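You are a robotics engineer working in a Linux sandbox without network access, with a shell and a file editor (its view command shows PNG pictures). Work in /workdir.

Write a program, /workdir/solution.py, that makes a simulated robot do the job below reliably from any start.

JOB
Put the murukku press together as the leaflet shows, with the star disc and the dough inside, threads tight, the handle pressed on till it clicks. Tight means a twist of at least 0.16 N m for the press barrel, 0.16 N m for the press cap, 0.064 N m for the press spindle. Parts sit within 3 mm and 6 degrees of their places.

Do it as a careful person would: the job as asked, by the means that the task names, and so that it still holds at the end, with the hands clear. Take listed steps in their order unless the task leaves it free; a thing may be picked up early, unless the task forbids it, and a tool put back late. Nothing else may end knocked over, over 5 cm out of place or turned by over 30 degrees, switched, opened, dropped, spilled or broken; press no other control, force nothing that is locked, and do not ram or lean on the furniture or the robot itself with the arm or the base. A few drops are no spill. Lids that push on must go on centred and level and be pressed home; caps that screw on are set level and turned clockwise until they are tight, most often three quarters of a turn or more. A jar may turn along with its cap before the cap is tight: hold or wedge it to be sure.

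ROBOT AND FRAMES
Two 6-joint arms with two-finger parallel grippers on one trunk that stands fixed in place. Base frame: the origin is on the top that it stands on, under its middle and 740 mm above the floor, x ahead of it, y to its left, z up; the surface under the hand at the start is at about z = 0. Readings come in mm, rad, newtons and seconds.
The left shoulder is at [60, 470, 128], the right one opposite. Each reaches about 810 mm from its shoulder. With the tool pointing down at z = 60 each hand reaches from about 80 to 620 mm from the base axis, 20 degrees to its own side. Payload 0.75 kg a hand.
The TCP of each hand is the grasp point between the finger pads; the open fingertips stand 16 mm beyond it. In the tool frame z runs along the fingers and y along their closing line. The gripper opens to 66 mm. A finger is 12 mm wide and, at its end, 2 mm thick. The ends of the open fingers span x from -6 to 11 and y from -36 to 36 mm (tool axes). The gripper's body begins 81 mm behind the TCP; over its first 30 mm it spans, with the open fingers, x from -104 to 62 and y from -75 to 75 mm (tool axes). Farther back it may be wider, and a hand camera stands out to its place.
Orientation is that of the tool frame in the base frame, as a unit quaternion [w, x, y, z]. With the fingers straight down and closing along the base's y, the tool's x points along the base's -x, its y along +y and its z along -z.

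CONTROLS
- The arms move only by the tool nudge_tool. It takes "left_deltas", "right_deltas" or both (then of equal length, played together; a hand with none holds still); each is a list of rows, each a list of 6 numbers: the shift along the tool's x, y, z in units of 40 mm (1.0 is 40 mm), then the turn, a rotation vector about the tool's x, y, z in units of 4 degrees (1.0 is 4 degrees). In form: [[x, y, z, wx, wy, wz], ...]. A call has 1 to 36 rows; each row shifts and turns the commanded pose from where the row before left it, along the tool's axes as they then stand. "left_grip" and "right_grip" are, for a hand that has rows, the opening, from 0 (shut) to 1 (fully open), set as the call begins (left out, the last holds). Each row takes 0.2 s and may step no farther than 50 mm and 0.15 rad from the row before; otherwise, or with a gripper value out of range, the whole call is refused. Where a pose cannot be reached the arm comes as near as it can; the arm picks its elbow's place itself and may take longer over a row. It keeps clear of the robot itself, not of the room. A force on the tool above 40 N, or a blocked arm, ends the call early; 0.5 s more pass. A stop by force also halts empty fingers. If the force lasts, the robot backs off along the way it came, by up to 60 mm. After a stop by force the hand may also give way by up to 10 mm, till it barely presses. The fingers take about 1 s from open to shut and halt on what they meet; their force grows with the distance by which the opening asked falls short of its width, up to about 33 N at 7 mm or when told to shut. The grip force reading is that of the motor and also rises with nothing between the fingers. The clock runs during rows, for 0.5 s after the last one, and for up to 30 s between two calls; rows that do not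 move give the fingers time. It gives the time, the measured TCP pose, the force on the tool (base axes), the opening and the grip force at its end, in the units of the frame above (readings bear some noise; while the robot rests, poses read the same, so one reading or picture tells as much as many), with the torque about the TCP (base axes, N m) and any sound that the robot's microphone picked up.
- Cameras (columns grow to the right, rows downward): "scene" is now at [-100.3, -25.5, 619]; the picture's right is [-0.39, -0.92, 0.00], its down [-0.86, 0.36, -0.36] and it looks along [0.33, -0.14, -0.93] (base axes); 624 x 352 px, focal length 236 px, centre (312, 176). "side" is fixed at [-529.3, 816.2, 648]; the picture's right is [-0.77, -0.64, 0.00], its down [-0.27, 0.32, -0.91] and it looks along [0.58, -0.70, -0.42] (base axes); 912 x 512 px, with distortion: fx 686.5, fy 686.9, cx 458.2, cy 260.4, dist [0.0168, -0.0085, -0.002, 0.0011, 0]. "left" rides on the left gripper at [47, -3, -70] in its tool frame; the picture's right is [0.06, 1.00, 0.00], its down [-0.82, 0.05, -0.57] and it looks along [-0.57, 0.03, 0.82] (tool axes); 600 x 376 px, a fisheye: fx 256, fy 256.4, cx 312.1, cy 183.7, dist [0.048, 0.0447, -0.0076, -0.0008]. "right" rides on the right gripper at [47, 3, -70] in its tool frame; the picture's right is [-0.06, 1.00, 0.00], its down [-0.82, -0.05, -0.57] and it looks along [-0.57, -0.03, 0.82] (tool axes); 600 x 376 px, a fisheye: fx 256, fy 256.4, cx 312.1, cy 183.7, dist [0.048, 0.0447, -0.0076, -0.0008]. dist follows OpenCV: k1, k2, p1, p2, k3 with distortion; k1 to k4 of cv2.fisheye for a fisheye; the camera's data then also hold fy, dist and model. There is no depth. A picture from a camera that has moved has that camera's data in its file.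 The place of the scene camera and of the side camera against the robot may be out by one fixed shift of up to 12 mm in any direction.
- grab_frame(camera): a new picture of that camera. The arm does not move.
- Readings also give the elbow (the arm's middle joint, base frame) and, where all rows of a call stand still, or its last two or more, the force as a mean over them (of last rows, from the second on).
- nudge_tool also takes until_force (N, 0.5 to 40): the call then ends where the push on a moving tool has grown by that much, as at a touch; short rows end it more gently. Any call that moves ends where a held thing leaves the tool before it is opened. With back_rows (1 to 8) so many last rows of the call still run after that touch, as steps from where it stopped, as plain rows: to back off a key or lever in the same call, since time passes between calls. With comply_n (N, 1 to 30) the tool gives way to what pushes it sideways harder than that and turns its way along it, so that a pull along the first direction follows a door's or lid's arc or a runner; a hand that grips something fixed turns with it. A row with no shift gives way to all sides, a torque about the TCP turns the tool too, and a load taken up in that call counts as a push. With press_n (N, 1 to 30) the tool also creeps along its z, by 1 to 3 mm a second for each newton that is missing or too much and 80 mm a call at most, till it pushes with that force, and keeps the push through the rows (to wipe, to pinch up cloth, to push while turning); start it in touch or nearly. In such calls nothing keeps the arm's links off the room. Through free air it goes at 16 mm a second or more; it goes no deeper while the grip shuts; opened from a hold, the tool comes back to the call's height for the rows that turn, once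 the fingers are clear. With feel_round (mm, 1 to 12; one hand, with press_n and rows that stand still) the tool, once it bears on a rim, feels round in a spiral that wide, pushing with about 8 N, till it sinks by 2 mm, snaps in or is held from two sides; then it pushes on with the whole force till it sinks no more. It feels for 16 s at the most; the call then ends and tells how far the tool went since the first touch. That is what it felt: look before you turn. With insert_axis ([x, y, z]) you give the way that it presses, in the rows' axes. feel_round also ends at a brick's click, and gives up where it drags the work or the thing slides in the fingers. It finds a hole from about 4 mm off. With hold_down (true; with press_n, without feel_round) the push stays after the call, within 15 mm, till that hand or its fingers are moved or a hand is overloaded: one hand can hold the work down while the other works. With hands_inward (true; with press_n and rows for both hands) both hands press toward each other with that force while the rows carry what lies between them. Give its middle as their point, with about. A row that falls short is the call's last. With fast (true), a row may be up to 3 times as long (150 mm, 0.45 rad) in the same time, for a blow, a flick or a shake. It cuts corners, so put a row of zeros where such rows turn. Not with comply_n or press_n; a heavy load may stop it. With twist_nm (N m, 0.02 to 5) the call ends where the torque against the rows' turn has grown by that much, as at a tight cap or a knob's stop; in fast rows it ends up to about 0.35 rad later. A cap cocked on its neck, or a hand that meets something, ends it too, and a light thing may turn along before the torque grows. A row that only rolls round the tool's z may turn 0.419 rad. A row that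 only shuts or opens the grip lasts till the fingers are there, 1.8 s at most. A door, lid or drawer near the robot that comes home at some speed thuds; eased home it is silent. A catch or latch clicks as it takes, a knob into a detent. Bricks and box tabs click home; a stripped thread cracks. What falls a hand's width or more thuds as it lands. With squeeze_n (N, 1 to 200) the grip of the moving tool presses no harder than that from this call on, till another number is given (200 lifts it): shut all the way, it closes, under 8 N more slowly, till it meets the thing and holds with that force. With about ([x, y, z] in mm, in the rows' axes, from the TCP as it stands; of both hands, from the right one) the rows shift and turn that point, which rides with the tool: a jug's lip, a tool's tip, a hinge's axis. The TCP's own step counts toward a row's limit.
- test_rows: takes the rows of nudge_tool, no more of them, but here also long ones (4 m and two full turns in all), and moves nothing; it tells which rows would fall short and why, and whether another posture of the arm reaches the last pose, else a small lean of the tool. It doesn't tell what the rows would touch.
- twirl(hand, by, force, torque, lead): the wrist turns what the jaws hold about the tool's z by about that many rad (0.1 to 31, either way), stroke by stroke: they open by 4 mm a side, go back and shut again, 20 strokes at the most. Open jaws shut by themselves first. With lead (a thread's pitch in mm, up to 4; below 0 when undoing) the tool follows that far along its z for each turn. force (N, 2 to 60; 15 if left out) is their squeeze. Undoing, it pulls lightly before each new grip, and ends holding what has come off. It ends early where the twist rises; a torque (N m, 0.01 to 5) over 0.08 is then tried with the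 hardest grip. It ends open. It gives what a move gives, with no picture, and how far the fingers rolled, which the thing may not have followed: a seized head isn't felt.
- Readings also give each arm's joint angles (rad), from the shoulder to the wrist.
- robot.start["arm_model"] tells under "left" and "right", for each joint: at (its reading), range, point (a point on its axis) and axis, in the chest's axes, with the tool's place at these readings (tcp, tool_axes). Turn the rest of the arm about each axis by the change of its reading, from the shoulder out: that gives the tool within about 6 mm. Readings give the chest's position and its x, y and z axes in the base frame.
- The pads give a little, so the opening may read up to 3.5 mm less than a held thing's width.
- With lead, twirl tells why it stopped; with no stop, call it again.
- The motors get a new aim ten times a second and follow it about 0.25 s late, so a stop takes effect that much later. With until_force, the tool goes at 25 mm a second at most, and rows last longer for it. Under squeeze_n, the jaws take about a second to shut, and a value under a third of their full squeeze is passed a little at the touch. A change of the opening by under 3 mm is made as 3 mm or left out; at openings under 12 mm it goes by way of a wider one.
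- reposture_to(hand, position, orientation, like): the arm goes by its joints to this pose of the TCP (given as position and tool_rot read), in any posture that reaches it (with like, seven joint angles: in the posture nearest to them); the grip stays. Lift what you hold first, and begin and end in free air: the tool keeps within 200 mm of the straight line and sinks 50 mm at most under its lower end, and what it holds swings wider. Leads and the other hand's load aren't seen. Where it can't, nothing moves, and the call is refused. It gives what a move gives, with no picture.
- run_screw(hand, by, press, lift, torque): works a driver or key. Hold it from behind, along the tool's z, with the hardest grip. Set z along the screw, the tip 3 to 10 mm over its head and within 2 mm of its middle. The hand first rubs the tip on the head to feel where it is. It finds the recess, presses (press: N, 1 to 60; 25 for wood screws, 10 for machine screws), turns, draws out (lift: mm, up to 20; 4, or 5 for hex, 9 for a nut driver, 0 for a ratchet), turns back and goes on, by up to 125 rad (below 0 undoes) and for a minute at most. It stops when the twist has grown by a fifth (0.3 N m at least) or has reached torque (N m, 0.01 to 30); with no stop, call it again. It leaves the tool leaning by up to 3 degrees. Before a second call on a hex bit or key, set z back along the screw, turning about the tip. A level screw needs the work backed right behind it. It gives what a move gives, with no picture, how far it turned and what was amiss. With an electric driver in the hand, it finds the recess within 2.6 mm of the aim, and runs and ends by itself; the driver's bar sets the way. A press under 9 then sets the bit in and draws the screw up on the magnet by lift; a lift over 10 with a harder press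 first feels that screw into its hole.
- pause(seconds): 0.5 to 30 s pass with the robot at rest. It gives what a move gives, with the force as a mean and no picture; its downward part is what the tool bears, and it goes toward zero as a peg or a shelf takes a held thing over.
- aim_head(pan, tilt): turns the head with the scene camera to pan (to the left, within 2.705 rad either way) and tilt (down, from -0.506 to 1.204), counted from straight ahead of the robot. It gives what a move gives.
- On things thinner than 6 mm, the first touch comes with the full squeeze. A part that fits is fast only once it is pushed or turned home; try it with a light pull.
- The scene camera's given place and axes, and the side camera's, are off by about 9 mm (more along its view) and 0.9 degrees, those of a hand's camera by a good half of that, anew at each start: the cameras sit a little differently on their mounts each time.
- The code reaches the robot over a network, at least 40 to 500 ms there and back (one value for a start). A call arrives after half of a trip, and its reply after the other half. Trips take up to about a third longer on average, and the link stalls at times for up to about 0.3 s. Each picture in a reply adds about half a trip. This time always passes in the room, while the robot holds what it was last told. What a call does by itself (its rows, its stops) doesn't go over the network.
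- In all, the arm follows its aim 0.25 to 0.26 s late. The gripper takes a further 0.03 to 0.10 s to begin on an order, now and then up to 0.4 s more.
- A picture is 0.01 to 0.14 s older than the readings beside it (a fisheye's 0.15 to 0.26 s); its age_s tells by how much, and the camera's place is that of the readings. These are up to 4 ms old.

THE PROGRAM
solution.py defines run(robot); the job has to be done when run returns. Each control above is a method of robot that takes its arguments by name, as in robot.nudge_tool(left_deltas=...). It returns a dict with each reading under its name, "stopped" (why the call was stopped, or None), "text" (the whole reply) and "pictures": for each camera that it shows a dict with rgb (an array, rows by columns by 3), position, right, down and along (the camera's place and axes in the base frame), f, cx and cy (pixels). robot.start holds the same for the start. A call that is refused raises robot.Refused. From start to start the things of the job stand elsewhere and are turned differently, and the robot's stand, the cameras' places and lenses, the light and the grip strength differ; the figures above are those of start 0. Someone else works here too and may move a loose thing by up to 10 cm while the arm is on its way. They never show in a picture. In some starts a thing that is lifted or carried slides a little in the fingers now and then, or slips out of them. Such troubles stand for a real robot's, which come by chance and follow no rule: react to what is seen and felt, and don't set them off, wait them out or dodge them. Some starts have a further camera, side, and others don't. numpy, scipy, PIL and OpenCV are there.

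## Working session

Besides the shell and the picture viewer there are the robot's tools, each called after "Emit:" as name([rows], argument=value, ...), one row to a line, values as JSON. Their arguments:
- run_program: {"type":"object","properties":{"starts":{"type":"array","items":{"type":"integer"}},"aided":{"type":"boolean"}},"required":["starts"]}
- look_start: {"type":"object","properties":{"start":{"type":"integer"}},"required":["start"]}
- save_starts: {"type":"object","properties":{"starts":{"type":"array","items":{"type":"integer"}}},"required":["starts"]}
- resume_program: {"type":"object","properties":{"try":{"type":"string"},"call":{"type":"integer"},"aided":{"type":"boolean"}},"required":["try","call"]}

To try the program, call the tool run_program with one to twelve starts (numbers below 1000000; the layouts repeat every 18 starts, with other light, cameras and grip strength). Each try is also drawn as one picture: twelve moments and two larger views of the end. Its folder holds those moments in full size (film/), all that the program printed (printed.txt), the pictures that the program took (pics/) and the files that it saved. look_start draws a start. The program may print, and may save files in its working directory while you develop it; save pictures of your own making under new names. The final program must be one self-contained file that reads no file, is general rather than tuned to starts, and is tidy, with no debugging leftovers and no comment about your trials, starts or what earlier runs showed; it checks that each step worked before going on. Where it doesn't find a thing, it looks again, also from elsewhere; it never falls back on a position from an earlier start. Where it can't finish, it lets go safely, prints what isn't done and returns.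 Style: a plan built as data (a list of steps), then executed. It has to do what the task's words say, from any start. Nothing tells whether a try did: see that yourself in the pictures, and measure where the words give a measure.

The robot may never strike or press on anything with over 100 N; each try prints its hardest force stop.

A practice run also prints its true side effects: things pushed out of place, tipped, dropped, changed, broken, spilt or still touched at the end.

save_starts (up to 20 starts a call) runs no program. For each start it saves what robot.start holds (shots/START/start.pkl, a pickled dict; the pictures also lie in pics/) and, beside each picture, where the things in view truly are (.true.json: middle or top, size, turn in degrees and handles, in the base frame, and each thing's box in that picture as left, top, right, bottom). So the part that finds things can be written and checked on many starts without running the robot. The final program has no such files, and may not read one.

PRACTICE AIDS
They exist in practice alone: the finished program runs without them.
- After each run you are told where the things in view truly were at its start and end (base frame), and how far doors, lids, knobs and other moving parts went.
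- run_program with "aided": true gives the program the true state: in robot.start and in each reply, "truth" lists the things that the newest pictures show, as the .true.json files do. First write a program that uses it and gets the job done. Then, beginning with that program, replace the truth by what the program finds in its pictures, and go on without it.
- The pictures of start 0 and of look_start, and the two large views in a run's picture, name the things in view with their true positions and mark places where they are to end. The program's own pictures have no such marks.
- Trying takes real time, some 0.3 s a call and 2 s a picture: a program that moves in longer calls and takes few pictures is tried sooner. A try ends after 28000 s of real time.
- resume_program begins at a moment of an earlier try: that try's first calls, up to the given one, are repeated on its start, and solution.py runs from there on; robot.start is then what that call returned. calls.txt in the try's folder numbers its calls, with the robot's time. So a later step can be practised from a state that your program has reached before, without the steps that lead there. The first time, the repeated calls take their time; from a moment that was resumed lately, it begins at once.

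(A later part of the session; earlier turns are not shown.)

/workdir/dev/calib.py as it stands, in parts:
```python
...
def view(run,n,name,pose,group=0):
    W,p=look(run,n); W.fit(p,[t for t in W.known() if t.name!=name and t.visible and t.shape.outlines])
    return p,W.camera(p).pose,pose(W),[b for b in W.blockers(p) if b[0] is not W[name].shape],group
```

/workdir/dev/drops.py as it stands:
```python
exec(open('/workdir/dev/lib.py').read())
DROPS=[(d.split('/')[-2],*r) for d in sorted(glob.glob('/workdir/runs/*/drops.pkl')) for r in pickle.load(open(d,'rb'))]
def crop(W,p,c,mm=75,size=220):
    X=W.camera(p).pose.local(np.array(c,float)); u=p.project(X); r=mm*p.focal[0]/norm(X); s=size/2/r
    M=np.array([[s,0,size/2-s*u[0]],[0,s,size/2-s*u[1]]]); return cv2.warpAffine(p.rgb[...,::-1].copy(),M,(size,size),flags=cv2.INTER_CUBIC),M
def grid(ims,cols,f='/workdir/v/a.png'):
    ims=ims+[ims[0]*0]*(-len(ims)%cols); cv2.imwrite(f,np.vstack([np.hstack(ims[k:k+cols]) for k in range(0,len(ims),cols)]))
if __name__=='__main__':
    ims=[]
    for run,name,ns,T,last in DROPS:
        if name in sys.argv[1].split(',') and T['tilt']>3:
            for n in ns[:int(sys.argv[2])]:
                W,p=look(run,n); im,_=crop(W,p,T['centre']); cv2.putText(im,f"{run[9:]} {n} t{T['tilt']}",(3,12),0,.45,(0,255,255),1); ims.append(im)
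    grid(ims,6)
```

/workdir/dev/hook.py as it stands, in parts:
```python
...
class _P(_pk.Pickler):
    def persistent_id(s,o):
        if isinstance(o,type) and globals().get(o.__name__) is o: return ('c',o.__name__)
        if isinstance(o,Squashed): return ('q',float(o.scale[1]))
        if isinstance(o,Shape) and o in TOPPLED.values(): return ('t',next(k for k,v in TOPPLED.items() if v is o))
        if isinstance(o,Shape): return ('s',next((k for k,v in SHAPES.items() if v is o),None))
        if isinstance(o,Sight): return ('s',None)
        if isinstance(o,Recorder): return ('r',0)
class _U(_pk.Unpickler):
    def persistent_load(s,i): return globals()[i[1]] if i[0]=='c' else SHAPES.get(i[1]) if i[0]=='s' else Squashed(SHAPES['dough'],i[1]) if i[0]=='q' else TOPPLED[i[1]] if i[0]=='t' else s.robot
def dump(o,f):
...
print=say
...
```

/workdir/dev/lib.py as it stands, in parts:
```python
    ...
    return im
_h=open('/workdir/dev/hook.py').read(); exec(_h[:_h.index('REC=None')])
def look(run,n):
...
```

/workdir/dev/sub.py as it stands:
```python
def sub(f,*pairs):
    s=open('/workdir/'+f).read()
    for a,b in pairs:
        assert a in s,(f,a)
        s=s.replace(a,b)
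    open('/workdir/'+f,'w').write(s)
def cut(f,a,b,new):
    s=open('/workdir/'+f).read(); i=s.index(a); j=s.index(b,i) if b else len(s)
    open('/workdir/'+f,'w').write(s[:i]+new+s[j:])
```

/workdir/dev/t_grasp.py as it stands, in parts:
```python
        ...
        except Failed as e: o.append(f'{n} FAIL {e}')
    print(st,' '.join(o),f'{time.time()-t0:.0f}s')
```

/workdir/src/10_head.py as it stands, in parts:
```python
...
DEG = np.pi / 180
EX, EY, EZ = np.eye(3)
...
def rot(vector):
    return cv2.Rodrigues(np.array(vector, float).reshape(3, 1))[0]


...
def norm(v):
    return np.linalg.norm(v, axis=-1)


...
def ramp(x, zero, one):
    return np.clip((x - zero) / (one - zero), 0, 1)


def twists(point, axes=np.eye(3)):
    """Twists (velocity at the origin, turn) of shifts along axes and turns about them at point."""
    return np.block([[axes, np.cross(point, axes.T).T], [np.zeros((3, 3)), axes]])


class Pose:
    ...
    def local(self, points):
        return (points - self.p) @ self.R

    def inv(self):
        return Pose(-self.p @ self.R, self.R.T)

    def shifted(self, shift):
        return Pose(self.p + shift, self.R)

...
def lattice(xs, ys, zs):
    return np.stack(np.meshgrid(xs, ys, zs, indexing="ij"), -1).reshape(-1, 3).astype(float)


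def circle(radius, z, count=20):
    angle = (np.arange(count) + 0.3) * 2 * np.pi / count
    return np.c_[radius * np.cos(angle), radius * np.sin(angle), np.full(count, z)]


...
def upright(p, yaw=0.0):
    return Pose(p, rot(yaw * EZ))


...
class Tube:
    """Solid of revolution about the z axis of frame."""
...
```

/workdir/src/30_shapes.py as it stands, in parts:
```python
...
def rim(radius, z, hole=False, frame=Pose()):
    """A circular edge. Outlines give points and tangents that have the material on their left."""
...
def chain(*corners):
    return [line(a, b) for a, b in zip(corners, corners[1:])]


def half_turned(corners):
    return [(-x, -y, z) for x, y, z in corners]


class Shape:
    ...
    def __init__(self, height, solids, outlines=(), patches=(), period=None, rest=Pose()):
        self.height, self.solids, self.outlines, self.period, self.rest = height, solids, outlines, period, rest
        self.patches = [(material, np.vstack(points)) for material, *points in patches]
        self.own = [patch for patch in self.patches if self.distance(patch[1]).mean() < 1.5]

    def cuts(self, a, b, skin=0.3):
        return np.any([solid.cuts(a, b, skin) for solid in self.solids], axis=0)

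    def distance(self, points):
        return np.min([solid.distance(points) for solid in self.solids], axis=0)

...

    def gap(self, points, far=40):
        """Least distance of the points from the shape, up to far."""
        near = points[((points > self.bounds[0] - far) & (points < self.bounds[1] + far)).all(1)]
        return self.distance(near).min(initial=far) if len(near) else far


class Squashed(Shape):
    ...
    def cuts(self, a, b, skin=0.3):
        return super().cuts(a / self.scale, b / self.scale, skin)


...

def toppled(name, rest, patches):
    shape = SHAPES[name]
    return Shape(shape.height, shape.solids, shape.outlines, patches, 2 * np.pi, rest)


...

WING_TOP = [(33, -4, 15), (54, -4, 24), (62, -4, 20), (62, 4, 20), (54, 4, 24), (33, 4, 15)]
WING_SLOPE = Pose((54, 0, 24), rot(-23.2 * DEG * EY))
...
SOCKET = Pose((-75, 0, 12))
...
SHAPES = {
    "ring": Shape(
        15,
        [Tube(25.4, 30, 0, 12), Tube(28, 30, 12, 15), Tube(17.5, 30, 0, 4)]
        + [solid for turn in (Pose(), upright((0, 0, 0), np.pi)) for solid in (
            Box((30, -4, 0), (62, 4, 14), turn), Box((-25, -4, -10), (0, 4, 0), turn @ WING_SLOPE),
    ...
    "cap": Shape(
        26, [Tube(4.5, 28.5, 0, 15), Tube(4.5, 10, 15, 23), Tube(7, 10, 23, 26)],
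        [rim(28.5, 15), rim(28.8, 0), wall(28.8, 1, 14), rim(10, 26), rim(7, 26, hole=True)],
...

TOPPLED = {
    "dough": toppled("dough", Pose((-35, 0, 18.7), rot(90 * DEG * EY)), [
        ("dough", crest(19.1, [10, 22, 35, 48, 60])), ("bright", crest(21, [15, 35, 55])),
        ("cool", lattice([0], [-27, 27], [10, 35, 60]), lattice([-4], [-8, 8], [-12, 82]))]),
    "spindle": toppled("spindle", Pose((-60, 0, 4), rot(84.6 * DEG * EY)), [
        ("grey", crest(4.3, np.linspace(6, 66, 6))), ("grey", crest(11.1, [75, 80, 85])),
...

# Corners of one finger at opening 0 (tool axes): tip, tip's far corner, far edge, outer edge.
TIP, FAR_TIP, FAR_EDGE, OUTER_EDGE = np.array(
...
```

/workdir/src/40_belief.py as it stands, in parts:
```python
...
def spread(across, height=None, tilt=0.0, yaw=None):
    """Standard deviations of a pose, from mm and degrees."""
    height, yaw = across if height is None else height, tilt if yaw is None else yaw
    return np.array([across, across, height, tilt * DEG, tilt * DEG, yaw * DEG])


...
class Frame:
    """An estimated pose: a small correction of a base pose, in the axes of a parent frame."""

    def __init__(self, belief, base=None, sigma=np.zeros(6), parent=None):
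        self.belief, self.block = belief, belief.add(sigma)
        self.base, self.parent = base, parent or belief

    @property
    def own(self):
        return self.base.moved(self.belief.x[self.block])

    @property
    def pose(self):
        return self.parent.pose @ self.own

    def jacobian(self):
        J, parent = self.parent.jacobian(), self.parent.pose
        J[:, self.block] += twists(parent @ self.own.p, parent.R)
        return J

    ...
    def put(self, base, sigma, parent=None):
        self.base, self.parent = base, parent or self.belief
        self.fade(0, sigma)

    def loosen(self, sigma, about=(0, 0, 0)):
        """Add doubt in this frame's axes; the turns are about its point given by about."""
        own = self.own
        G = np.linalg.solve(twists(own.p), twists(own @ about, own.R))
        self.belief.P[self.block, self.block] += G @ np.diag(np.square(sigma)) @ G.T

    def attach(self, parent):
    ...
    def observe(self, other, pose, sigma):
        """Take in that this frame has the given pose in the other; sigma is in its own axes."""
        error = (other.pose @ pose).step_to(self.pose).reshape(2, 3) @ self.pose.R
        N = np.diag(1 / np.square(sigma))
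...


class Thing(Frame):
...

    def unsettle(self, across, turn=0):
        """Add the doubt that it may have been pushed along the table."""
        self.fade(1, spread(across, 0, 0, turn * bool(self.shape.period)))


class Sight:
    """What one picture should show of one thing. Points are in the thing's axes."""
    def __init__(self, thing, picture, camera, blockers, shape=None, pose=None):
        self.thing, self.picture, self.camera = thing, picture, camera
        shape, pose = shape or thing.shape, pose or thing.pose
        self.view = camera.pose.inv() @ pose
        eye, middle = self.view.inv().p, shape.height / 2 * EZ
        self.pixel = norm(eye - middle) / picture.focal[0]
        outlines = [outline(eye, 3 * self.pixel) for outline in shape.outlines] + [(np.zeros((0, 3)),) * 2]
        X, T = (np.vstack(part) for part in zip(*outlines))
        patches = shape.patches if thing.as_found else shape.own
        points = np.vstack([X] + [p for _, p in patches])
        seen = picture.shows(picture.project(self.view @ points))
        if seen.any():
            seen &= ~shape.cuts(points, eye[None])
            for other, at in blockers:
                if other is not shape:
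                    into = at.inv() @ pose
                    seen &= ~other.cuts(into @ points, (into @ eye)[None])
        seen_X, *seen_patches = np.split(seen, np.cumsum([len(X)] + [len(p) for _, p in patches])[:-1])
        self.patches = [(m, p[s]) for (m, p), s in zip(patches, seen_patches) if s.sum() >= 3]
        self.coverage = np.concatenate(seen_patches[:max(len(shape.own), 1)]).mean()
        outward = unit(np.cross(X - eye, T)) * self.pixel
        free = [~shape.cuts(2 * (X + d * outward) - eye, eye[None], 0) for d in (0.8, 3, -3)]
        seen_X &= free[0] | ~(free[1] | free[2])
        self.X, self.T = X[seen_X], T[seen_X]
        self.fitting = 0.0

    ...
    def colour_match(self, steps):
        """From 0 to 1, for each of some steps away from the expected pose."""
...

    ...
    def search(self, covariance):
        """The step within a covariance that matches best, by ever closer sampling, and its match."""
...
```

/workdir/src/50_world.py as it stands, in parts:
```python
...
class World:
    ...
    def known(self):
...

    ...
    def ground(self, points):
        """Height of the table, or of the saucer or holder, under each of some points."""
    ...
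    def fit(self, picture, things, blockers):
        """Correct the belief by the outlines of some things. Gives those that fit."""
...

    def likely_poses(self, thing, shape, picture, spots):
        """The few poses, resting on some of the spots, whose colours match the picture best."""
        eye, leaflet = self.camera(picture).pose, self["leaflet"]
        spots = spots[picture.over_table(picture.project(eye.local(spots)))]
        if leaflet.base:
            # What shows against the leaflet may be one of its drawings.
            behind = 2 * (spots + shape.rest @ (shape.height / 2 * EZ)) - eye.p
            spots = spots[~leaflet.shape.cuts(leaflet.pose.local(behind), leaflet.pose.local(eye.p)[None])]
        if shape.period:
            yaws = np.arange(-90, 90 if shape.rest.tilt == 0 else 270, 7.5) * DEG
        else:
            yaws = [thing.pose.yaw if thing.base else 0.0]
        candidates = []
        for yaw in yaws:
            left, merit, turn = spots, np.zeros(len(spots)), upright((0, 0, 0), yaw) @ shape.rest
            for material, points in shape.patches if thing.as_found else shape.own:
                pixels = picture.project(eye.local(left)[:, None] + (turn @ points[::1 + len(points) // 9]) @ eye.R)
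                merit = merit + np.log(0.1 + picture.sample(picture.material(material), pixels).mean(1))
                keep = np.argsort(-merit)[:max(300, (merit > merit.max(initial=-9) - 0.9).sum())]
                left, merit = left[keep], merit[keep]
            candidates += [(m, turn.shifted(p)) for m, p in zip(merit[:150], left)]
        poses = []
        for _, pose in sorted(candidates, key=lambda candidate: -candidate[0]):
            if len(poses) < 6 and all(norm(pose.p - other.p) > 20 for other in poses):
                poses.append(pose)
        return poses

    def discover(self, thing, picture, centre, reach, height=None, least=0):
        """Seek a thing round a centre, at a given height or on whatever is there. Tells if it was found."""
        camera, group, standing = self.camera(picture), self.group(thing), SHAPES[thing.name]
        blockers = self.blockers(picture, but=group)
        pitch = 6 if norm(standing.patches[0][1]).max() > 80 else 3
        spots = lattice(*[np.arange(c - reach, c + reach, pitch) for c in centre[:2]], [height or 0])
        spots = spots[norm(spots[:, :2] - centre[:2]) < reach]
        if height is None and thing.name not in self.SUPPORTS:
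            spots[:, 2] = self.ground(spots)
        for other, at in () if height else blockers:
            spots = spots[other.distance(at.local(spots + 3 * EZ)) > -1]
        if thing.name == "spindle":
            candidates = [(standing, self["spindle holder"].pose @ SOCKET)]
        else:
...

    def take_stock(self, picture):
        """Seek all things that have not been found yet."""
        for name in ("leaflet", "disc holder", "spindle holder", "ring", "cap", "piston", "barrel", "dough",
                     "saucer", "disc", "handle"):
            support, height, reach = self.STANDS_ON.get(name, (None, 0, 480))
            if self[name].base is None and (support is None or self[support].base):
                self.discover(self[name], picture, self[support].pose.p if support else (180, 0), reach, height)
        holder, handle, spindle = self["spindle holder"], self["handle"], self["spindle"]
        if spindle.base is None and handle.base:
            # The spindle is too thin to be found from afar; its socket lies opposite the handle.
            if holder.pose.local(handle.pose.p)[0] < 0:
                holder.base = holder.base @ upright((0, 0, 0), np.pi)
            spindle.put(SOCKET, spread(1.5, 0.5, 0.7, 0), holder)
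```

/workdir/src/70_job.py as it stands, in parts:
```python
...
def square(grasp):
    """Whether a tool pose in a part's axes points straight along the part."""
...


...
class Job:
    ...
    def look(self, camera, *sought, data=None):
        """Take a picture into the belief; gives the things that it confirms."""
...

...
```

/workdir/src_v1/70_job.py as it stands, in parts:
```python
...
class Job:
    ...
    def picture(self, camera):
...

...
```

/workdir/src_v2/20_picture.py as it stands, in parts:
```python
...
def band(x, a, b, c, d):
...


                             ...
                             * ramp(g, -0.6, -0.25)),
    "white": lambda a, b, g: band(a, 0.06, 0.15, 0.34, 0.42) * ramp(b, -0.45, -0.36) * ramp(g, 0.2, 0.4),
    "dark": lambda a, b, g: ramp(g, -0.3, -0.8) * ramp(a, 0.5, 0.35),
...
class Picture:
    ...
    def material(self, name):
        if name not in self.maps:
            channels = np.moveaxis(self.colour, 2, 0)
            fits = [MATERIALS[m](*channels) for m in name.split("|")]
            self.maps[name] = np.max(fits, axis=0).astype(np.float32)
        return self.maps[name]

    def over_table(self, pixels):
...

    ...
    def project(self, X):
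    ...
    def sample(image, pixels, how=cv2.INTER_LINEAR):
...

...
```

View /workdir/v/a.png

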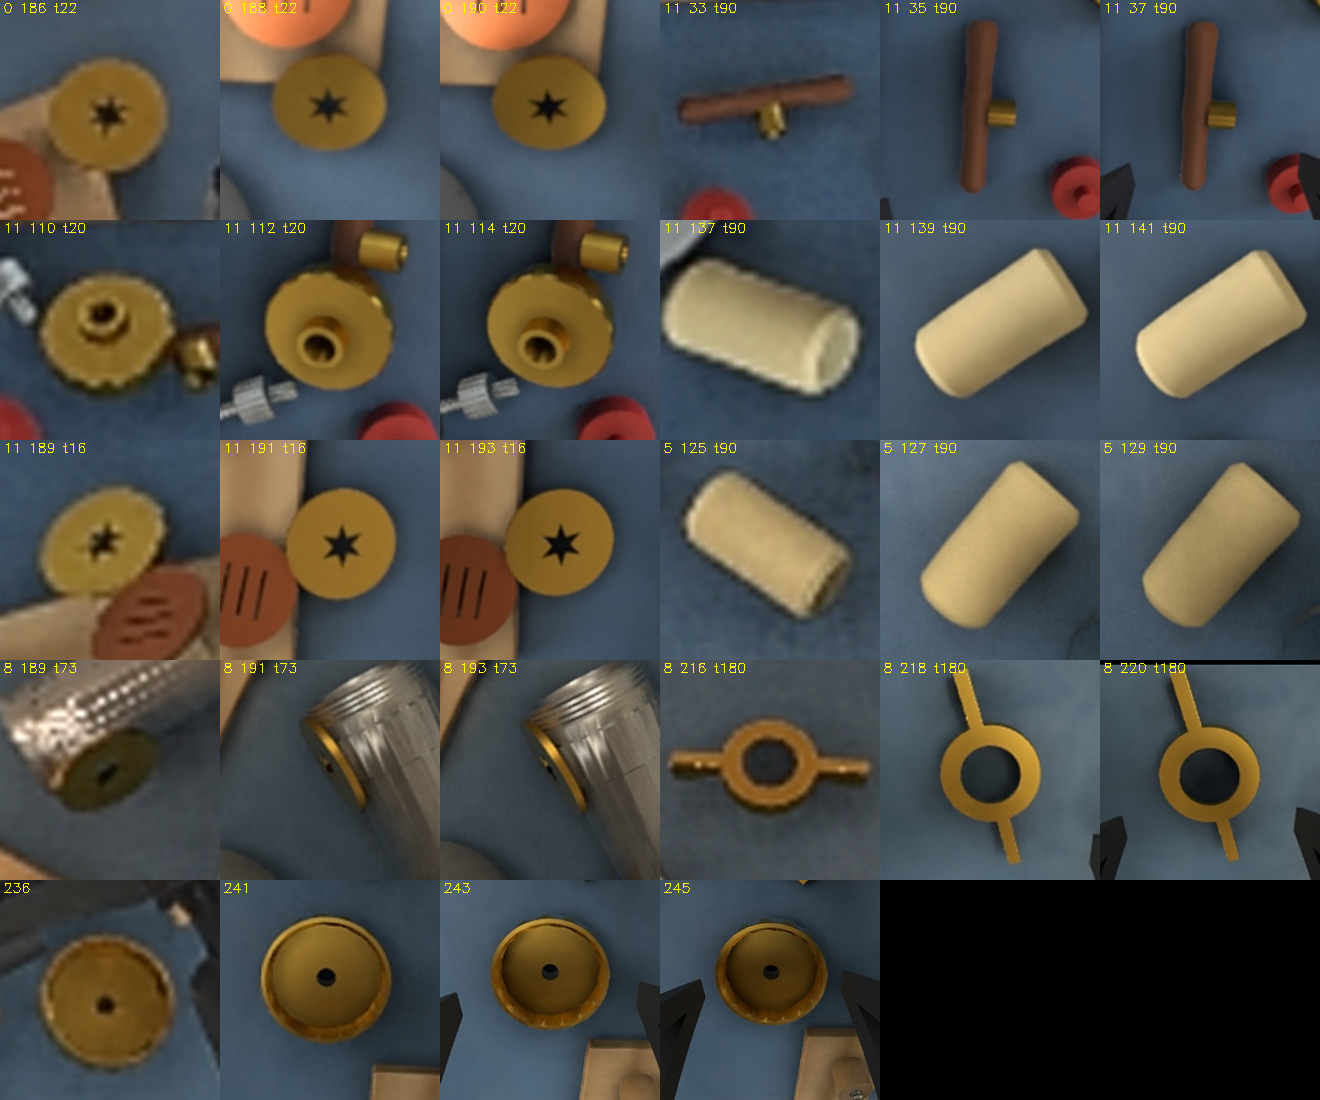

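```bash
cd /workdir && cp -r src src_v3 && python3 - <<'E'
exec(open('dev/sub.py').read())
cut('src/30_shapes.py','def toppled(name, rest, patches):','WING_TOP =','')
cut('src/30_shapes.py','TOPPLED = {','# Corners of one finger','''
class Toppled(Shape):
    """A part in a pose that it may land in. Its patches are what shows of it, and round it, from above."""

    def __init__(self, shape, turn, material, marks=()):
        turn = rot(np.array(turn) * DEG)
        low, high = (shape.surface @ turn.T).min(0), (shape.surface @ turn.T).max(0)
        rest = Pose(-np.r_[(low + high)[:2] / 2, low[2]], turn)
        xs, ys = (np.arange(-int(size / 2) - 10, size / 2 + 10) for size in (high - low)[:2])
        points = lattice(xs, ys, [0])
        for step in 2.0 ** np.arange(6, -1, -1):
            probes = points + step * EZ
            points[shape.cuts(rest.local(probes), rest.local(probes + 200 * EZ), 0), 2] += step
        covered = (points[:, 2] > 0).astype(np.uint8).reshape(len(xs), len(ys))
        depth, away = (cv2.distanceTransform(mask, cv2.DIST_L2, 3).ravel() for mask in (covered, 1 - covered))
        points[:, 2] = np.where(depth > 0, points[:, 2] + 1.2, (high - low)[2] / 2)
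        random = np.random.default_rng(0)
        patches = [(kind, rest.local(random.permutation(points[chosen & (side * points[:, 0] > 0)])[:24]))
                   for kind, chosen in ((material, depth > 2.5), ("~" + material, (away > 4) & (away < 7)))
                   for side in (1, -1)]
        super().__init__(shape.height, shape.solids, [*shape.outlines, *marks], patches, 2 * np.pi, rest)


WING_BOTTOM = [(31, 4, 0), (62, 4, 0), (62, -4, 0), (31, -4, 0)]
BARREL_MARKS = [rim(25.4, z) for z in (70, 91)]
CAP_MARKS = [rim(25.5, -0.2, hole=True), rim(4.5, 11.7, hole=True)]
LANDINGS = {
    "ring": [((0, 180, 0), "brass", [rim(17.5, -0.2, hole=True), *chain(*WING_BOTTOM), *chain(*half_turned(WING_BOTTOM))])],
    "disc": [((0, 30, 0), "brass"), ((0, 65, 0), "brass")],
    "barrel": [((0, 90, 0), "steel", BARREL_MARKS)],
    "dough": [((0, 90, 0), "dough")],
    "piston": [((0, turn, 0), "red") for turn in (90, 137, 180)],
    "cap": [((0, turn, 0), "brass", CAP_MARKS) for turn in (25, 90, 150, 180)],
    "spindle": [((0, 85, 0), "steel")],
    "handle": [((90, 0, 0), "brown|brass")],
}


@functools.lru_cache(maxsize=None)
def toppled(name):
    return [Toppled(SHAPES[name], *landing) for landing in LANDINGS.get(name, ())]


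''')
sub('src/30_shapes.py',
 ("26, [Tube(4.5, 28.5, 0, 15), Tube(4.5, 10, 15, 23), Tube(7, 10, 23, 26)],","26, [Tube(25.5, 28.5, 0, 15), Tube(4.5, 28.5, 12, 15), Tube(4.5, 10, 15, 23), Tube(7, 10, 23, 26)],"),
 ("rng(0)","rng(0)"))
sub('src/20_picture.py',
 ('''    "white": lambda''','''    "steel": lambda a, b, g: band(a, 0.03, 0.1, 0.4, 0.5) * band(b, -0.55, -0.42, -0.08, -0.02) * ramp(g, -1.2, -0.8),
    "white": lambda'''),
 ('''        if name not in self.maps:
            channels''','''        """How well each pixel fits one of the materials in "a|b", or none of those in "~a|b"."""
        if name.startswith("~"):
            return 1 - self.material(name[1:])
        if name not in self.maps:
            channels'''))
cut('src/50_world.py','    def likely_poses(','    def take_stock','''    def likely_poses(self, thing, shape, picture, spots):
        """The few poses, resting on some of the spots, whose colours match the picture best."""
        eye, leaflet = self.camera(picture).pose, self["leaflet"]
        patches = shape.patches if thing.as_found else shape.own
        spots = spots[picture.over_table(picture.project(eye.local(spots)))]
        if leaflet.base:
            # What shows against the leaflet may be one of its drawings.
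            behind = 2 * (spots + shape.rest @ shape.middle) - eye.p
            spots = spots[~leaflet.shape.cuts(leaflet.pose.local(behind), leaflet.pose.local(eye.p)[None])]
        if isinstance(shape, Toppled):
            near = picture.project(eye.local(spots[:, None] + circle(18, (shape.rest @ shape.middle)[2], 12)))
            spots = spots[picture.sample(picture.material(patches[0][0]), near).max(1) > 0.5]
            yaws = np.arange(0, 360, 7.5) * DEG
        elif shape.period:
            yaws = np.arange(-90, 90, 7.5) * DEG
        else:
            yaws = [thing.pose.yaw if thing.base else 0.0]
        candidates = []
        for yaw in yaws:
            left, merit, turn = spots, np.zeros(len(spots)), upright((0, 0, 0), yaw) @ shape.rest
            for material, points in patches:
                pixels = picture.project(eye.local(left)[:, None] + (turn @ points[::1 + len(points) // 13]) @ eye.R)
                merit = merit + np.log(0.1 + picture.sample(picture.material(material), pixels).mean(1))
                keep = np.argsort(-merit)[:max(300, (merit > merit.max(initial=-9) - 0.9).sum())]
                left, merit = left[keep], merit[keep]
            candidates += [(m, turn.shifted(p)) for m, p in zip(merit[:150], left)]
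        poses = []
        for _, pose in sorted(candidates, key=lambda candidate: -candidate[0]):
            if len(poses) < 6 and all(norm(pose.p - other.p) > 20 for other in poses):
                poses.append(pose)
        return poses

    def discover(self, thing, picture, centre, reach, height=None, least=0):
        """Seek a thing round a centre, at a given height or on whatever is there. Tells if it was found."""
        camera, group, standing = self.camera(picture), self.group(thing), SHAPES[thing.name]
        blockers = self.blockers(picture, but=group)
        pitch = 6 if norm(standing.patches[0][1]).max() > 80 else 3
        spots = lattice(*[np.arange(c - reach, c + reach, pitch) for c in centre[:2]], [height or 0])
        spots = spots[norm(spots[:, :2] - centre[:2]) < reach]
        if height is None and thing.name not in self.SUPPORTS:
            spots[:, 2] = self.ground(spots)
        for other, at in () if height else blockers:
            spots = spots[other.distance(at.local(spots + 3 * EZ)) > -1]
        if thing.name == "spindle":
            candidates = [(standing, self["spindle holder"].pose @ SOCKET)]
        else:
            candidates = [(standing, pose) for pose in self.likely_poses(thing, standing, picture, spots)]
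        for shape in toppled(thing.name) if thing.fallen else ():
            candidates += [(shape, pose) for pose in self.likely_poses(thing, shape, picture, spots)]
        best = max(least, self.DISCOVERY if standing.outlines else 0.5), None, None
        for shape, pose in candidates:
            contents = [(member.shape, pose @ member.own) for member in group[1:]]
            sight = Sight(thing, picture, camera, blockers + contents, shape, pose)
            if sight.coverage > 0.3 and sight.patches:
                if thing.fallen:
                    root = np.linalg.solve(twists(np.zeros(3)), twists(shape.middle, pose.R.T)) * spread(3, 4, 7, 4)
                else:
                    root = np.diag(spread(5, 1, 0.3, 6 * bool(shape.period)))
                step, match = sight.search(root @ root.T)
                if match > best[0]:
                    found = pose @ Pose().moved(step)
                    best = match, shape, found if thing.fallen else upright((*found.p[:2], pose.p[2]), found.yaw)
        _, shape, pose = best
        if shape is None:
            return False
        if thing.base and shape.period == np.pi:
            pose = pose @ upright((0, 0, 0), np.pi * round((thing.pose.yaw - pose.yaw) / np.pi))
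        play = (6, 8) if thing.fallen else (3, 0.2) if height is None and pose.p[2] > 0 else (0.3, 0.2)
        thing.shape = shape
        thing.put(pose, spread(40, *play, 10 * bool(shape.period)))
        thing.observe(camera, camera.pose.inv() @ pose, spread(5, 5, 8) if thing.fallen else spread(4, 50, 30, 3))
        return True

    def seek_again(self, thing, picture, reach=130, least=0):
        """Seek a thing round the place where it was last; a new place counts if its outlines fit there."""
        belief = self.belief
        state = thing.shape, thing.base, belief.x.copy(), belief.P.copy()
        if self.discover(thing, picture, thing.middle, reach, least=least):
            moved = thing.shape, thing.base, belief.x.copy(), belief.P.copy()
            shown = [member for member in self.group(thing) if not member.enclosed]
            if self.fit(picture, shown, self.blockers(picture)):
                state = moved
                for member in shown:
                    member.missed = False
        thing.shape, thing.base, belief.x, belief.P = state

''')
sub('src/30_shapes.py',("        self.patches = [(material, np.vstack(points)) for material, *points in patches]\n","        self.middle = height / 2 * EZ\n        self.patches = [(material, np.vstack(points)) for material, *points in patches]\n"))
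sub('src/40_belief.py',("        eye, middle = self.view.inv().p, shape.height / 2 * EZ\n        self.pixel = norm(eye - middle)","        eye = self.view.inv().p\n        self.pixel = norm(eye - shape.middle)"),
 ('''    def unsettle(self''','''    @property
    def middle(self):
        return self.pose @ self.shape.middle

    def unsettle(self'''))
sub('dev/hook.py',("        if isinstance(o,Shape) and o in TOPPLED.values(): return ('t',next(k for k,v in TOPPLED.items() if v is o))\n","        if isinstance(o,Toppled): return ('t',next((k,toppled(k).index(o)) for k in LANDINGS if o.solids is SHAPES[k].solids))\n"),
 ("TOPPLED[i[1]] if i[0]=='t'","(toppled(i[1])[0] if isinstance(i[1],str) else toppled(i[1][0])[i[1][1]]) if i[0]=='t'"))
E
cat > dev/t_fall.py <<'E'
__name__='x'
exec(open('/workdir/dev/drops.py').read())
DROPS.append(('026_start1','cap',[236,241,243],{'centre':[0,0,13],'tilt':180},None))
LOG=[]
_s=Sight.search
def s2(self,c):
    r=_s(self,c); LOG.append((self,r[1])); return r
Sight.search=s2
_i=Sight.__init__
def i2(self,thing,picture,camera,blockers,shape=None,pose=None): _i(self,thing,picture,camera,blockers,shape,pose); self.sh=shape; self.po=pose
Sight.__init__=i2
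ims=[]; names=sys.argv[1].split(',')
for run,name,ns,T,last in DROPS:
    if name not in names or ('-t' in sys.argv and T['tilt']<4): continue
    o=[]; pose=None if last is None else upright((*last[:2],0)); shape=SHAPES[name]; t0=time.time()
    for k,n in enumerate(ns):
        W,p=look(run,n); t=W[name]
        if pose is None: pose=t.pose; T['centre']=t.middle
        t.shape=shape; t.put(pose,spread(6,6,3)); t.as_found=t.missed=t.fallen=True; t.enclosed=False
        W.fit(p,[x for x in W.known() if x is not t and x.shape.outlines],W.blockers(p,[t]))
        LOG.clear(); W.seek_again(t,p,(250,60,60)[k]); sc={}
        for s,m in LOG:
            if s.sh is not None: sc.setdefault(round(s.sh.rest.tilt/DEG),[]).append(m)
        seen=W.fit(p,[t],W.blockers(p)); s=Sight(t,p,W.camera(p),W.blockers(p))
        if k==0: off=np.array([2.5,1,0])
        e=t.middle-T['centre']-off
        o.append(f"{'ok' if seen else 'NO'} e{norm(e[:2]):.0f},{e[2]:.0f} t{t.pose.tilt/DEG:.0f} "+','.join(f"{a}:"+'/'.join(f'{x:.2f}' for x in sorted(v)[::-1][:2]) for a,v in sc.items() if max(v)>1))
        pose,shape=t.pose,t.shape
        if k<2 and T['tilt']>3:
            im,M=crop(W,p,t.middle,70)
            for u in p.project((W.camera(p).pose.inv()@t.pose)@s.X): cv2.circle(im,tuple(np.round(M@np.r_[u,1]).astype(int)),1,(0,255,0),-1)
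            ims.append(im)
    print(run[9:],name,f"T{T['tilt']}",' | '.join(o),f'{time.time()-t0:.0f}s',flush=True)
if ims: grid(ims,6)
E
OMP_NUM_THREADS=1 python3 dev/t_fall.py barrel,spindle,dough,handle
```

```text
0 handle T0 ok e19,3 t3 0:1.18/0.97,90:1.16/0.97 | ok e2,0 t12 0:1.49/1.35,90:1.28/1.18 | ok e2,0 t10 0:1.51/1.33,90:1.27/1.24 3s
0 spindle T95 ok e136,3 t87 85:1.35/1.32 | ok e105,2 t83 85:1.25/0.95 | ok e75,0 t86 85:1.24/1.01 2s
0 dough T0 ok e6,2 t2 0:1.68/1.61,90:1.57/1.47 | ok e4,1 t1 0:1.44/1.24,90:1.22/1.15 | ok e4,1 t5 0:1.35/1.15,90:1.18/1.15 3s
0 barrel T82 ok e15,-2 t82 0:1.11/0.91,90:1.19/1.12 | ok e17,-10 t98 0:1.05/0.97,90:1.20/1.18 | ok e17,-8 t98 0:1.06/1.04,90:1.17/1.16 3s
11 handle T90 ok e2,1 t87 0:1.50/1.37,90:1.56/1.36 | ok e1,-2 t86 0:1.70/1.59,90:1.75/1.52 | ok e1,1 t90 0:1.74/1.65,90:1.77/1.50 4s
11 spindle T84 ok e20,38 t3 85:1.29/1.28 | ok e1,1 t83 85:1.63/1.16 | ok e1,-1 t83 85:1.57/1.42 3s
11 dough T90 ok e2,4 t90 0:1.51/1.32,90:1.71/1.71 | ok e2,1 t89 0:1.19/1.18,90:1.74/1.71 | ok e2,0 t90 0:1.25/1.15,90:1.73/1.72 3s
11 barrel T90 ok e253,23 t28 0:1.22/1.04,90:1.15/1.02 | NO e253,23 t28  | NO e253,23 t28  2s
3 handle T90 ok e9,8 t6 0:1.58/1.55,90:1.56/1.37 | ok e4,-2 t86 0:1.61/1.54,90:1.72/1.46 | ok e5,-1 t85 0:1.62/1.20,90:1.72/1.47 4s
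3 spindle T94 ok e4,-2 t85 85:1.34/1.29 | ok e2,-6 t90 85:1.51/1.41 | ok e0,-9 t84 85:1.47/1.40 2s
3 dough T0 ok e3,0 t1 0:1.70/1.67,90:1.54/1.53 | ok e2,0 t1 0:1.69/1.55,90:1.24/1.18 | ok e3,-0 t0 0:1.65/1.47,90:1.16/1.14 3s
3 barrel T0 ok e20,-3 t23 0:1.56/1.49 | ok e5,-0 t6 0:1.77/1.65 | ok e9,-7 t5 0:1.65/1.63 3s
5 handle T90 ok e3,-0 t89 0:1.32/1.02,90:1.49/1.27 | ok e3,-2 t78 0:1.44/1.08,90:1.61/1.34 | ok e3,-1 t86 0:1.42/1.20,90:1.55/1.28 4s
5 dough T90 ok e4,-1 t102 0:1.40/1.35,90:1.71/1.70 | ok e4,7 t86 0:1.31/1.20,90:1.70/1.65 | ok e4,6 t87 0:1.14/1.13,90:1.70/1.62 3s
5 barrel T90 NO e139,28 t0 0:1.01/0.93,90:1.10/1.03 | ok e194,1 t54 90:1.31/0.94 | ok e183,2 t121 90:1.46/0.95 2s
8 handle T0 ok e3,2 t10 0:1.33/1.20,90:1.17/1.15 | ok e2,-1 t14 0:1.56/1.33,90:1.27/1.21 | ok e2,0 t15 0:1.58/1.41,90:1.36/1.12 3s
8 spindle T84 ok e1,-0 t79 85:1.36/1.31 | ok e1,-1 t85 85:1.55/1.30 | ok e1,0 t86 85:1.48/1.32 3s
8 dough T0 ok e2,2 t2 0:1.63/1.63,90:1.58/1.47 | ok e1,-1 t0 0:1.63/1.62,90:1.20/1.13 | ok e1,-0 t0 0:1.62/1.45,90:1.21/1.14 3s
8 barrel T90 NO e103,28 t0 0:1.05/0.94,90:1.12/1.05 | NO e103,28 t0 0:1.02/0.94 | NO e103,28 t0  2s
9 handle T0 ok e2,2 t3 0:1.41/1.33,90:1.29/1.27 | ok e1,-1 t7 0:1.60/1.53,90:1.33/1.29 | ok e1,-1 t9 0:1.57/1.42,90:1.30/1.24 4s
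9 spindle T84 ok e2,-1 t79 85:1.43/1.27 | ok e2,-5 t81 85:1.50/1.12 | ok e4,-9 t76 85:1.46/1.19 2s
9 dough T0 ok e2,1 t1 0:1.57/1.48,90:1.50/1.49 | ok e2,-1 t0 0:1.60/1.46,90:1.17/1.15 | ok e2,-0 t0 0:1.58/1.52,90:1.14/1.06 3s
9 barrel T90 ok e1,-1 t90 90:1.33/1.33 | ok e2,0 t89 90:1.35/1.23 | ok e2,-1 t92 0:1.01/1.00,90:1.36/1.26 3s
```

View /workdir/v/a.png

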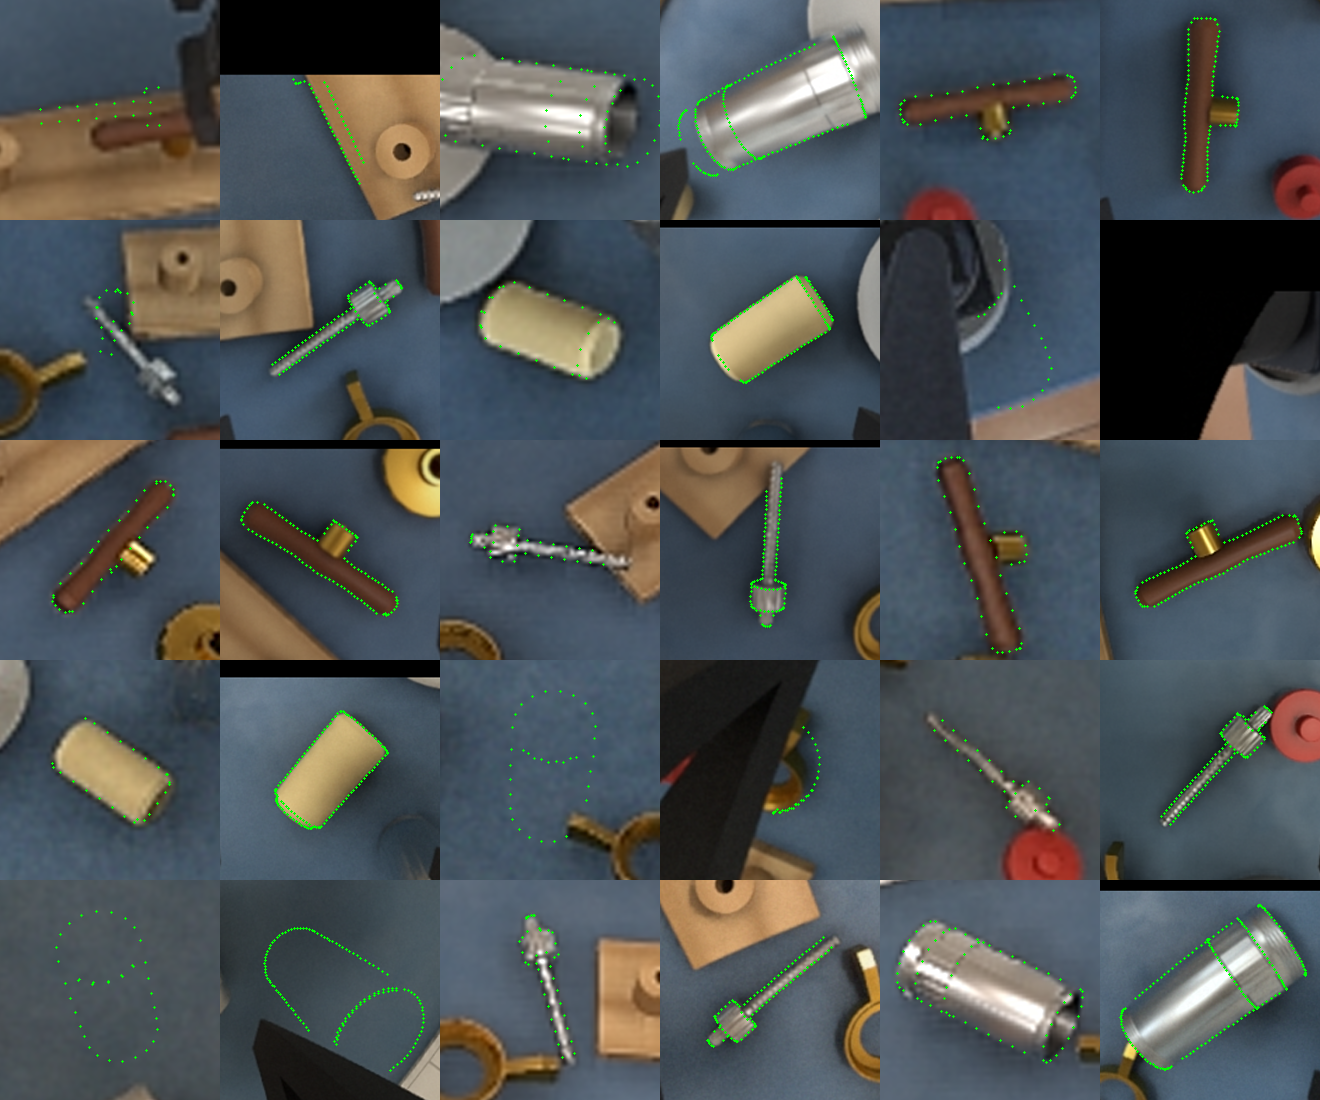

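```bash
cd /workdir && python3 - <<'E'
__name__='x'
exec(open('/workdir/dev/drops.py').read())
ims=[]
for run,name,ns,T,last in DROPS:
    if name in ('barrel','spindle') and T['tilt']>3 and (name=='barrel' or run[-1] in '08'):
        for n in ns[:2]:
            W,p=look(run,n); c=np.array(T['centre'])+(2.5,1,0); im,M=crop(W,p,c,70,165)
            f=lambda m: cv2.cvtColor(cv2.warpAffine((255*m).astype(np.uint8),M,(165,165)),cv2.COLOR_GRAY2BGR)
            ims+=[im,f(p.material('steel')),f(1-p.material('table')),f(ramp(p.colour[...,0]-p.colour[...,1],0.08,0.2))]
            if name=='barrel':
                u=p.project(W.camera(p).pose.local(c+circle(14,0,30))); v=p.sample(p.colour,u); print(run[9:],n,p.table_colour,*np.percentile(v,[10,50,90],axis=0).T)
grid(ims,8)
E
```

```text
0 161 [-0.2  0.2  4.6] [0.2 0.2 0.2] [-0.2 -0.2 -0.2] [0.4 0.5 0.7]
0 163 [-0.2  0.2  4.7] [0.2 0.2 0.2] [-0.2 -0.2 -0.2] [0.3 0.5 0.7]
11 161 [-0.3  0.2  4.4] [0.2 0.2 0.3] [-0.2 -0.2 -0.2] [0.2 0.4 0.7]
11 163 [-0.2  0.2  4.5] [0.2 0.2 0.3] [-0.3 -0.2 -0.2] [0.3 0.5 0.6]
5 151 [-0.2  0.2  4.5] [0.2 0.2 0.2] [-0.2 -0.2 -0.2] [0.  0.3 0.4]
5 153 [-0.2  0.1  4.5] [0.2 0.2 0.3] [-0.3 -0.2 -0.2] [-0.1  0.2  0.3]
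8 162 [-0.1  0.1  4.4] [0.2 0.2 0.2] [-0.2 -0.2 -0.2] [-0.   0.3  0.4]
8 164 [-0.2  0.1  4.4] [0.2 0.2 0.2] [-0.2 -0.2 -0.2] [0.  0.3 0.5]
9 162 [-0.1  0.1  4.6] [0.2 0.2 0.2] [-0.2 -0.2 -0.2] [0.3 0.4 0.8]
9 164 [-0.2  0.2  4.6] [0.2 0.2 0.2] [-0.2 -0.2 -0.2] [0.1 0.5 0.9]
```

View /workdir/v/a.png

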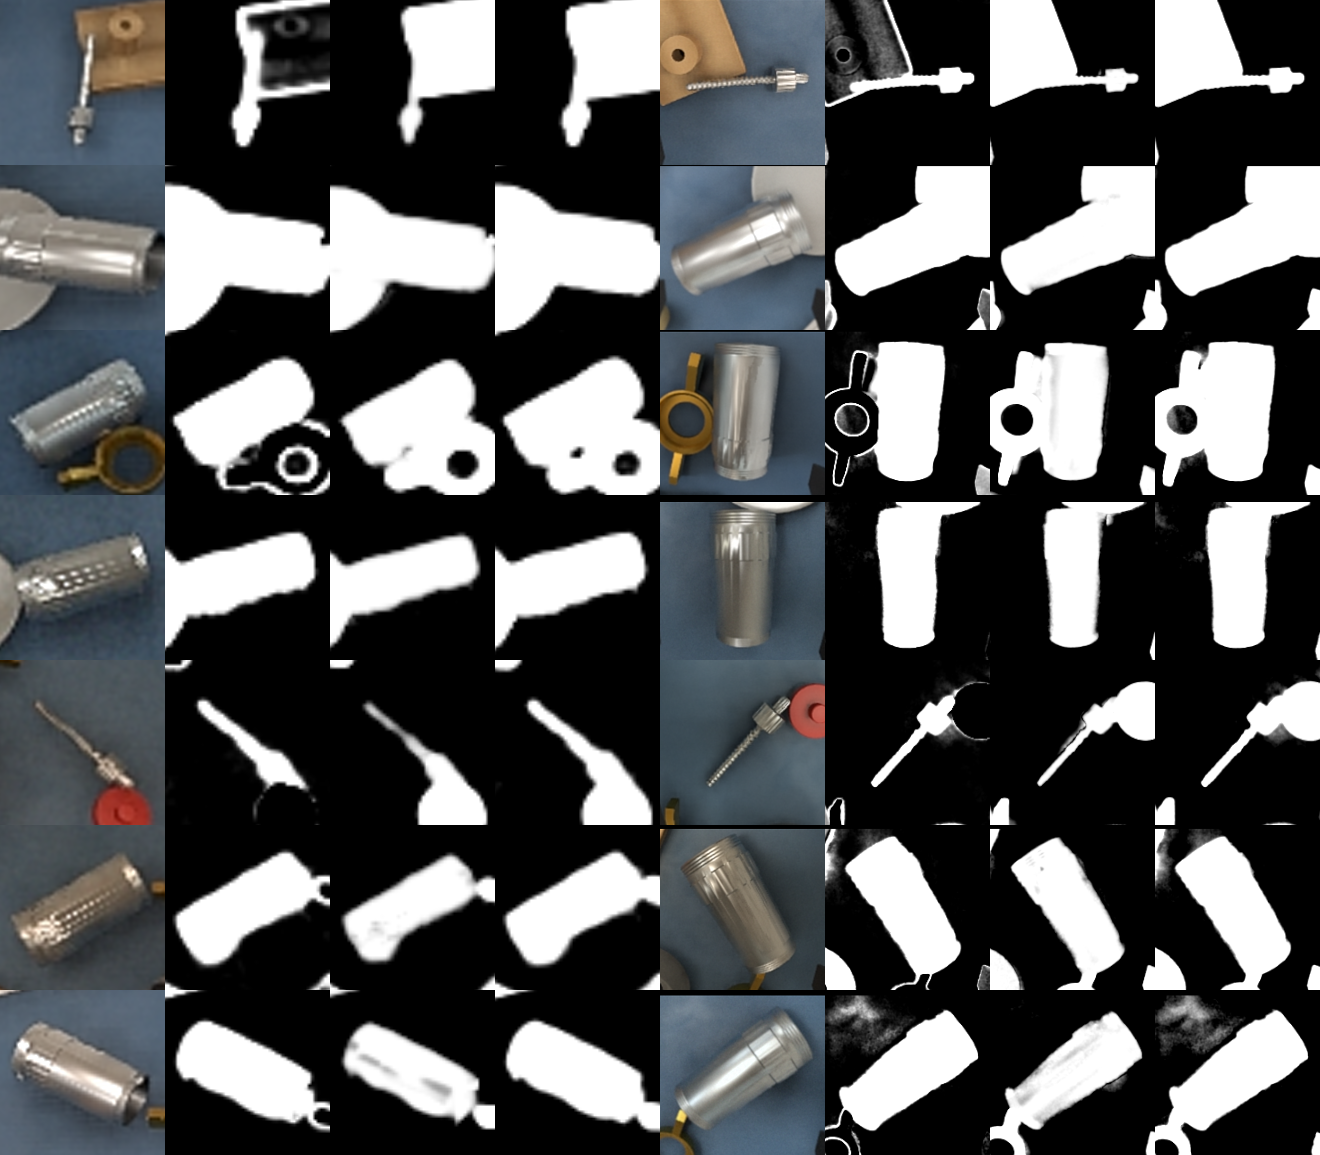

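```bash
cd /workdir && python3 - <<'E'
exec(open('dev/sub.py').read())
sub('src/20_picture.py',("band(a, 0.03, 0.1, 0.4, 0.5) * band(b, -0.55, -0.42, -0.08, -0.02) * ramp(g, -1.2, -0.8)","band(a, 0.07, 0.13, 0.32, 0.4) * band(b, -0.42, -0.34, -0.11, -0.05) * ramp(g, -1.2, -0.8)"))
sub('src/30_shapes.py',("(away > 4) & (away < 7)","(away > 6) & (away < 9)"))
sub('src/50_world.py',
('''                if thing.fallen:
                    root = np.linalg.solve(twists(np.zeros(3)), twists(shape.middle, pose.R.T)) * spread(3, 4, 7, 4)
                else:
                    root = np.diag(spread(5, 1, 0.3, 6 * bool(shape.period)))
                step, match = sight.search(root @ root.T)
                if match > best[0]:
                    found = pose @ Pose().moved(step)
                    best = match, shape, found if thing.fallen else upright((*found.p[:2], pose.p[2]), found.yaw)
        _, shape, pose = best
''','''                leaning = shape is not standing and any(other.gap(at.local(pose @ shape.surface)) < 3
                                                        for other, at in self.standing(group))
                play = (4, 7) if leaning else (3, 0.2) if height is None and pose.p[2] > 0 else (0.3, 0.2)
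                root = shape.swing(pose) * spread(5, max(play[0], 1), play[1], 6 * bool(shape.period))
                step, match = sight.search(root @ root.T)
                if match > best[0]:
                    found = pose @ Pose().moved(step)
                    best = match, shape, found if leaning else Pose((*found.p[:2], pose.p[2]), found.R), play
        _, shape, pose, play = best
'''),
("0.5), None, None\n","0.5), None, None, None\n"),
('''        play = (6, 8) if thing.fallen else (3, 0.2) if height is None and pose.p[2] > 0 else (0.3, 0.2)
        thing.shape = shape
        thing.put(pose, spread(40, *play, 10 * bool(shape.period)))
        thing.observe(camera, camera.pose.inv() @ pose, spread(5, 5, 8) if thing.fallen else spread(4, 50, 30, 3))
''','''        thing.shape = shape
        thing.put(pose, np.zeros(6))
        thing.doubt(shape.swing(pose) * spread(40, *play, 10 * bool(shape.period)))
        thing.observe(camera, camera.pose.inv() @ pose, spread(4, 50, 30, 3) if shape is standing else spread(8, 8, 10))
'''))
sub('src/30_shapes.py',('''    def gap(self''','''    def swing(self, pose):
        """Steps, in its own axes, that shift it along the table's axes and turn it about them at its middle."""
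        return twists(self.middle, pose.R.T)

    def gap(self'''))
sub('src/40_belief.py',('''        own = self.own
        G = np.linalg.solve(twists(own.p), twists(own @ about, own.R))
        self.belief.P[self.block, self.block] += G @ np.diag(np.square(sigma)) @ G.T
''','''        self.doubt(twists(np.array(about, float)) * sigma)

    def doubt(self, steps):
        """Add independent doubts, one for each column of steps in this frame's axes."""
        G = np.kron(np.eye(2), self.own.R) @ steps
        self.belief.P[self.block, self.block] += G @ G.T
'''))
sub('dev/t_fall.py',("LOG.append((self,r[1]))","LOG.append((self,(r[1],self.colour_match(r[0][None])[0],norm((self.po@Pose().moved(r[0])@self.sh.middle-T['centre'])[:2])<15 if self.sh else 0)))"),
("""','.join(f"{a}:"+'/'.join(f'{x:.2f}' for x in sorted(v)[::-1][:2]) for a,v in sc.items() if max(v)>1))""",
"""','.join(f"{a}:"+'/'.join(f'{x[0]:.2f}c{x[1]*10:.0f}{"*"*int(x[2])}' for x in sorted(v)[::-1][:2]) for a,v in sc.items() if max(v)[0]>1.1))"""),
("(250,60,60)","(250,200,60)"))
E
OMP_NUM_THREADS=1 python3 dev/t_fall.py barrel,spindle -t
```

```text
0 spindle T95 ok e22,41 t3 85:1.71c10/1.31c8 | ok e7,-12 t87 85:1.49c10*/1.44c10* | ok e6,-7 t85 85:1.47c10*/1.47c10* 2s
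0 barrel T82 ok e12,-11 t80 0:1.11c10/0.88c8,90:1.24c10*/1.15c9 | ok e18,-11 t99 90:1.22c9/1.21c9 | ok e17,-9 t98 90:1.17c9/1.17c9 3s
11 spindle T84 ok e2,-1 t87 85:1.32c10*/1.20c8 | ok e1,-1 t85 85:1.63c10*/1.16c9* | ok e1,1 t85 85:1.55c10*/1.51c10* 2s
11 barrel T90 ok e1,-3 t94 0:1.21c8/0.96c7,90:1.30c9*/1.30c9* | ok e1,-3 t90 90:1.48c10*/1.47c10* | ok e1,-2 t90 90:1.46c10*/1.45c10* 3s
3 spindle T94 ok e32,35 t6 85:1.72c9/1.47c9 | NO e32,35 t6 85:1.58c10*/1.54c10* | ok e2,-6 t85 85:1.52c10*/1.50c10* 2s
5 barrel T90 NO e139,28 t0  | NO e139,28 t0 0:1.20c10/1.03c9,90:1.14c9*/1.14c8* | ok e190,-3 t59 90:1.37c9/1.29c8 2s
8 spindle T84 ok e1,0 t80 85:1.39c10*/1.21c8 | ok e1,-2 t85 85:1.57c10*/1.08c8* | ok e1,-3 t79 85:1.47c10*/1.43c10* 2s
8 barrel T90 ok e5,8 t99 90:1.23c10*/1.22c10* | ok e1,-1 t90 90:1.28c10*/1.25c9* | ok e1,-0 t90 90:1.24c10*/1.23c9* 3s
9 spindle T84 ok e1,-1 t85 85:1.40c9*/1.22c8 | ok e1,-1 t85 85:1.52c10*/1.45c10* | ok e2,2 t85 85:1.42c10*/1.41c10* 2s
9 barrel T90 ok e1,-1 t90 90:1.36c10*/1.34c10* | ok e2,-1 t90 0:1.13c10/1.09c9,90:1.34c10*/1.27c10* | ok e2,-1 t90 90:1.31c10*/1.26c10* 3s
```

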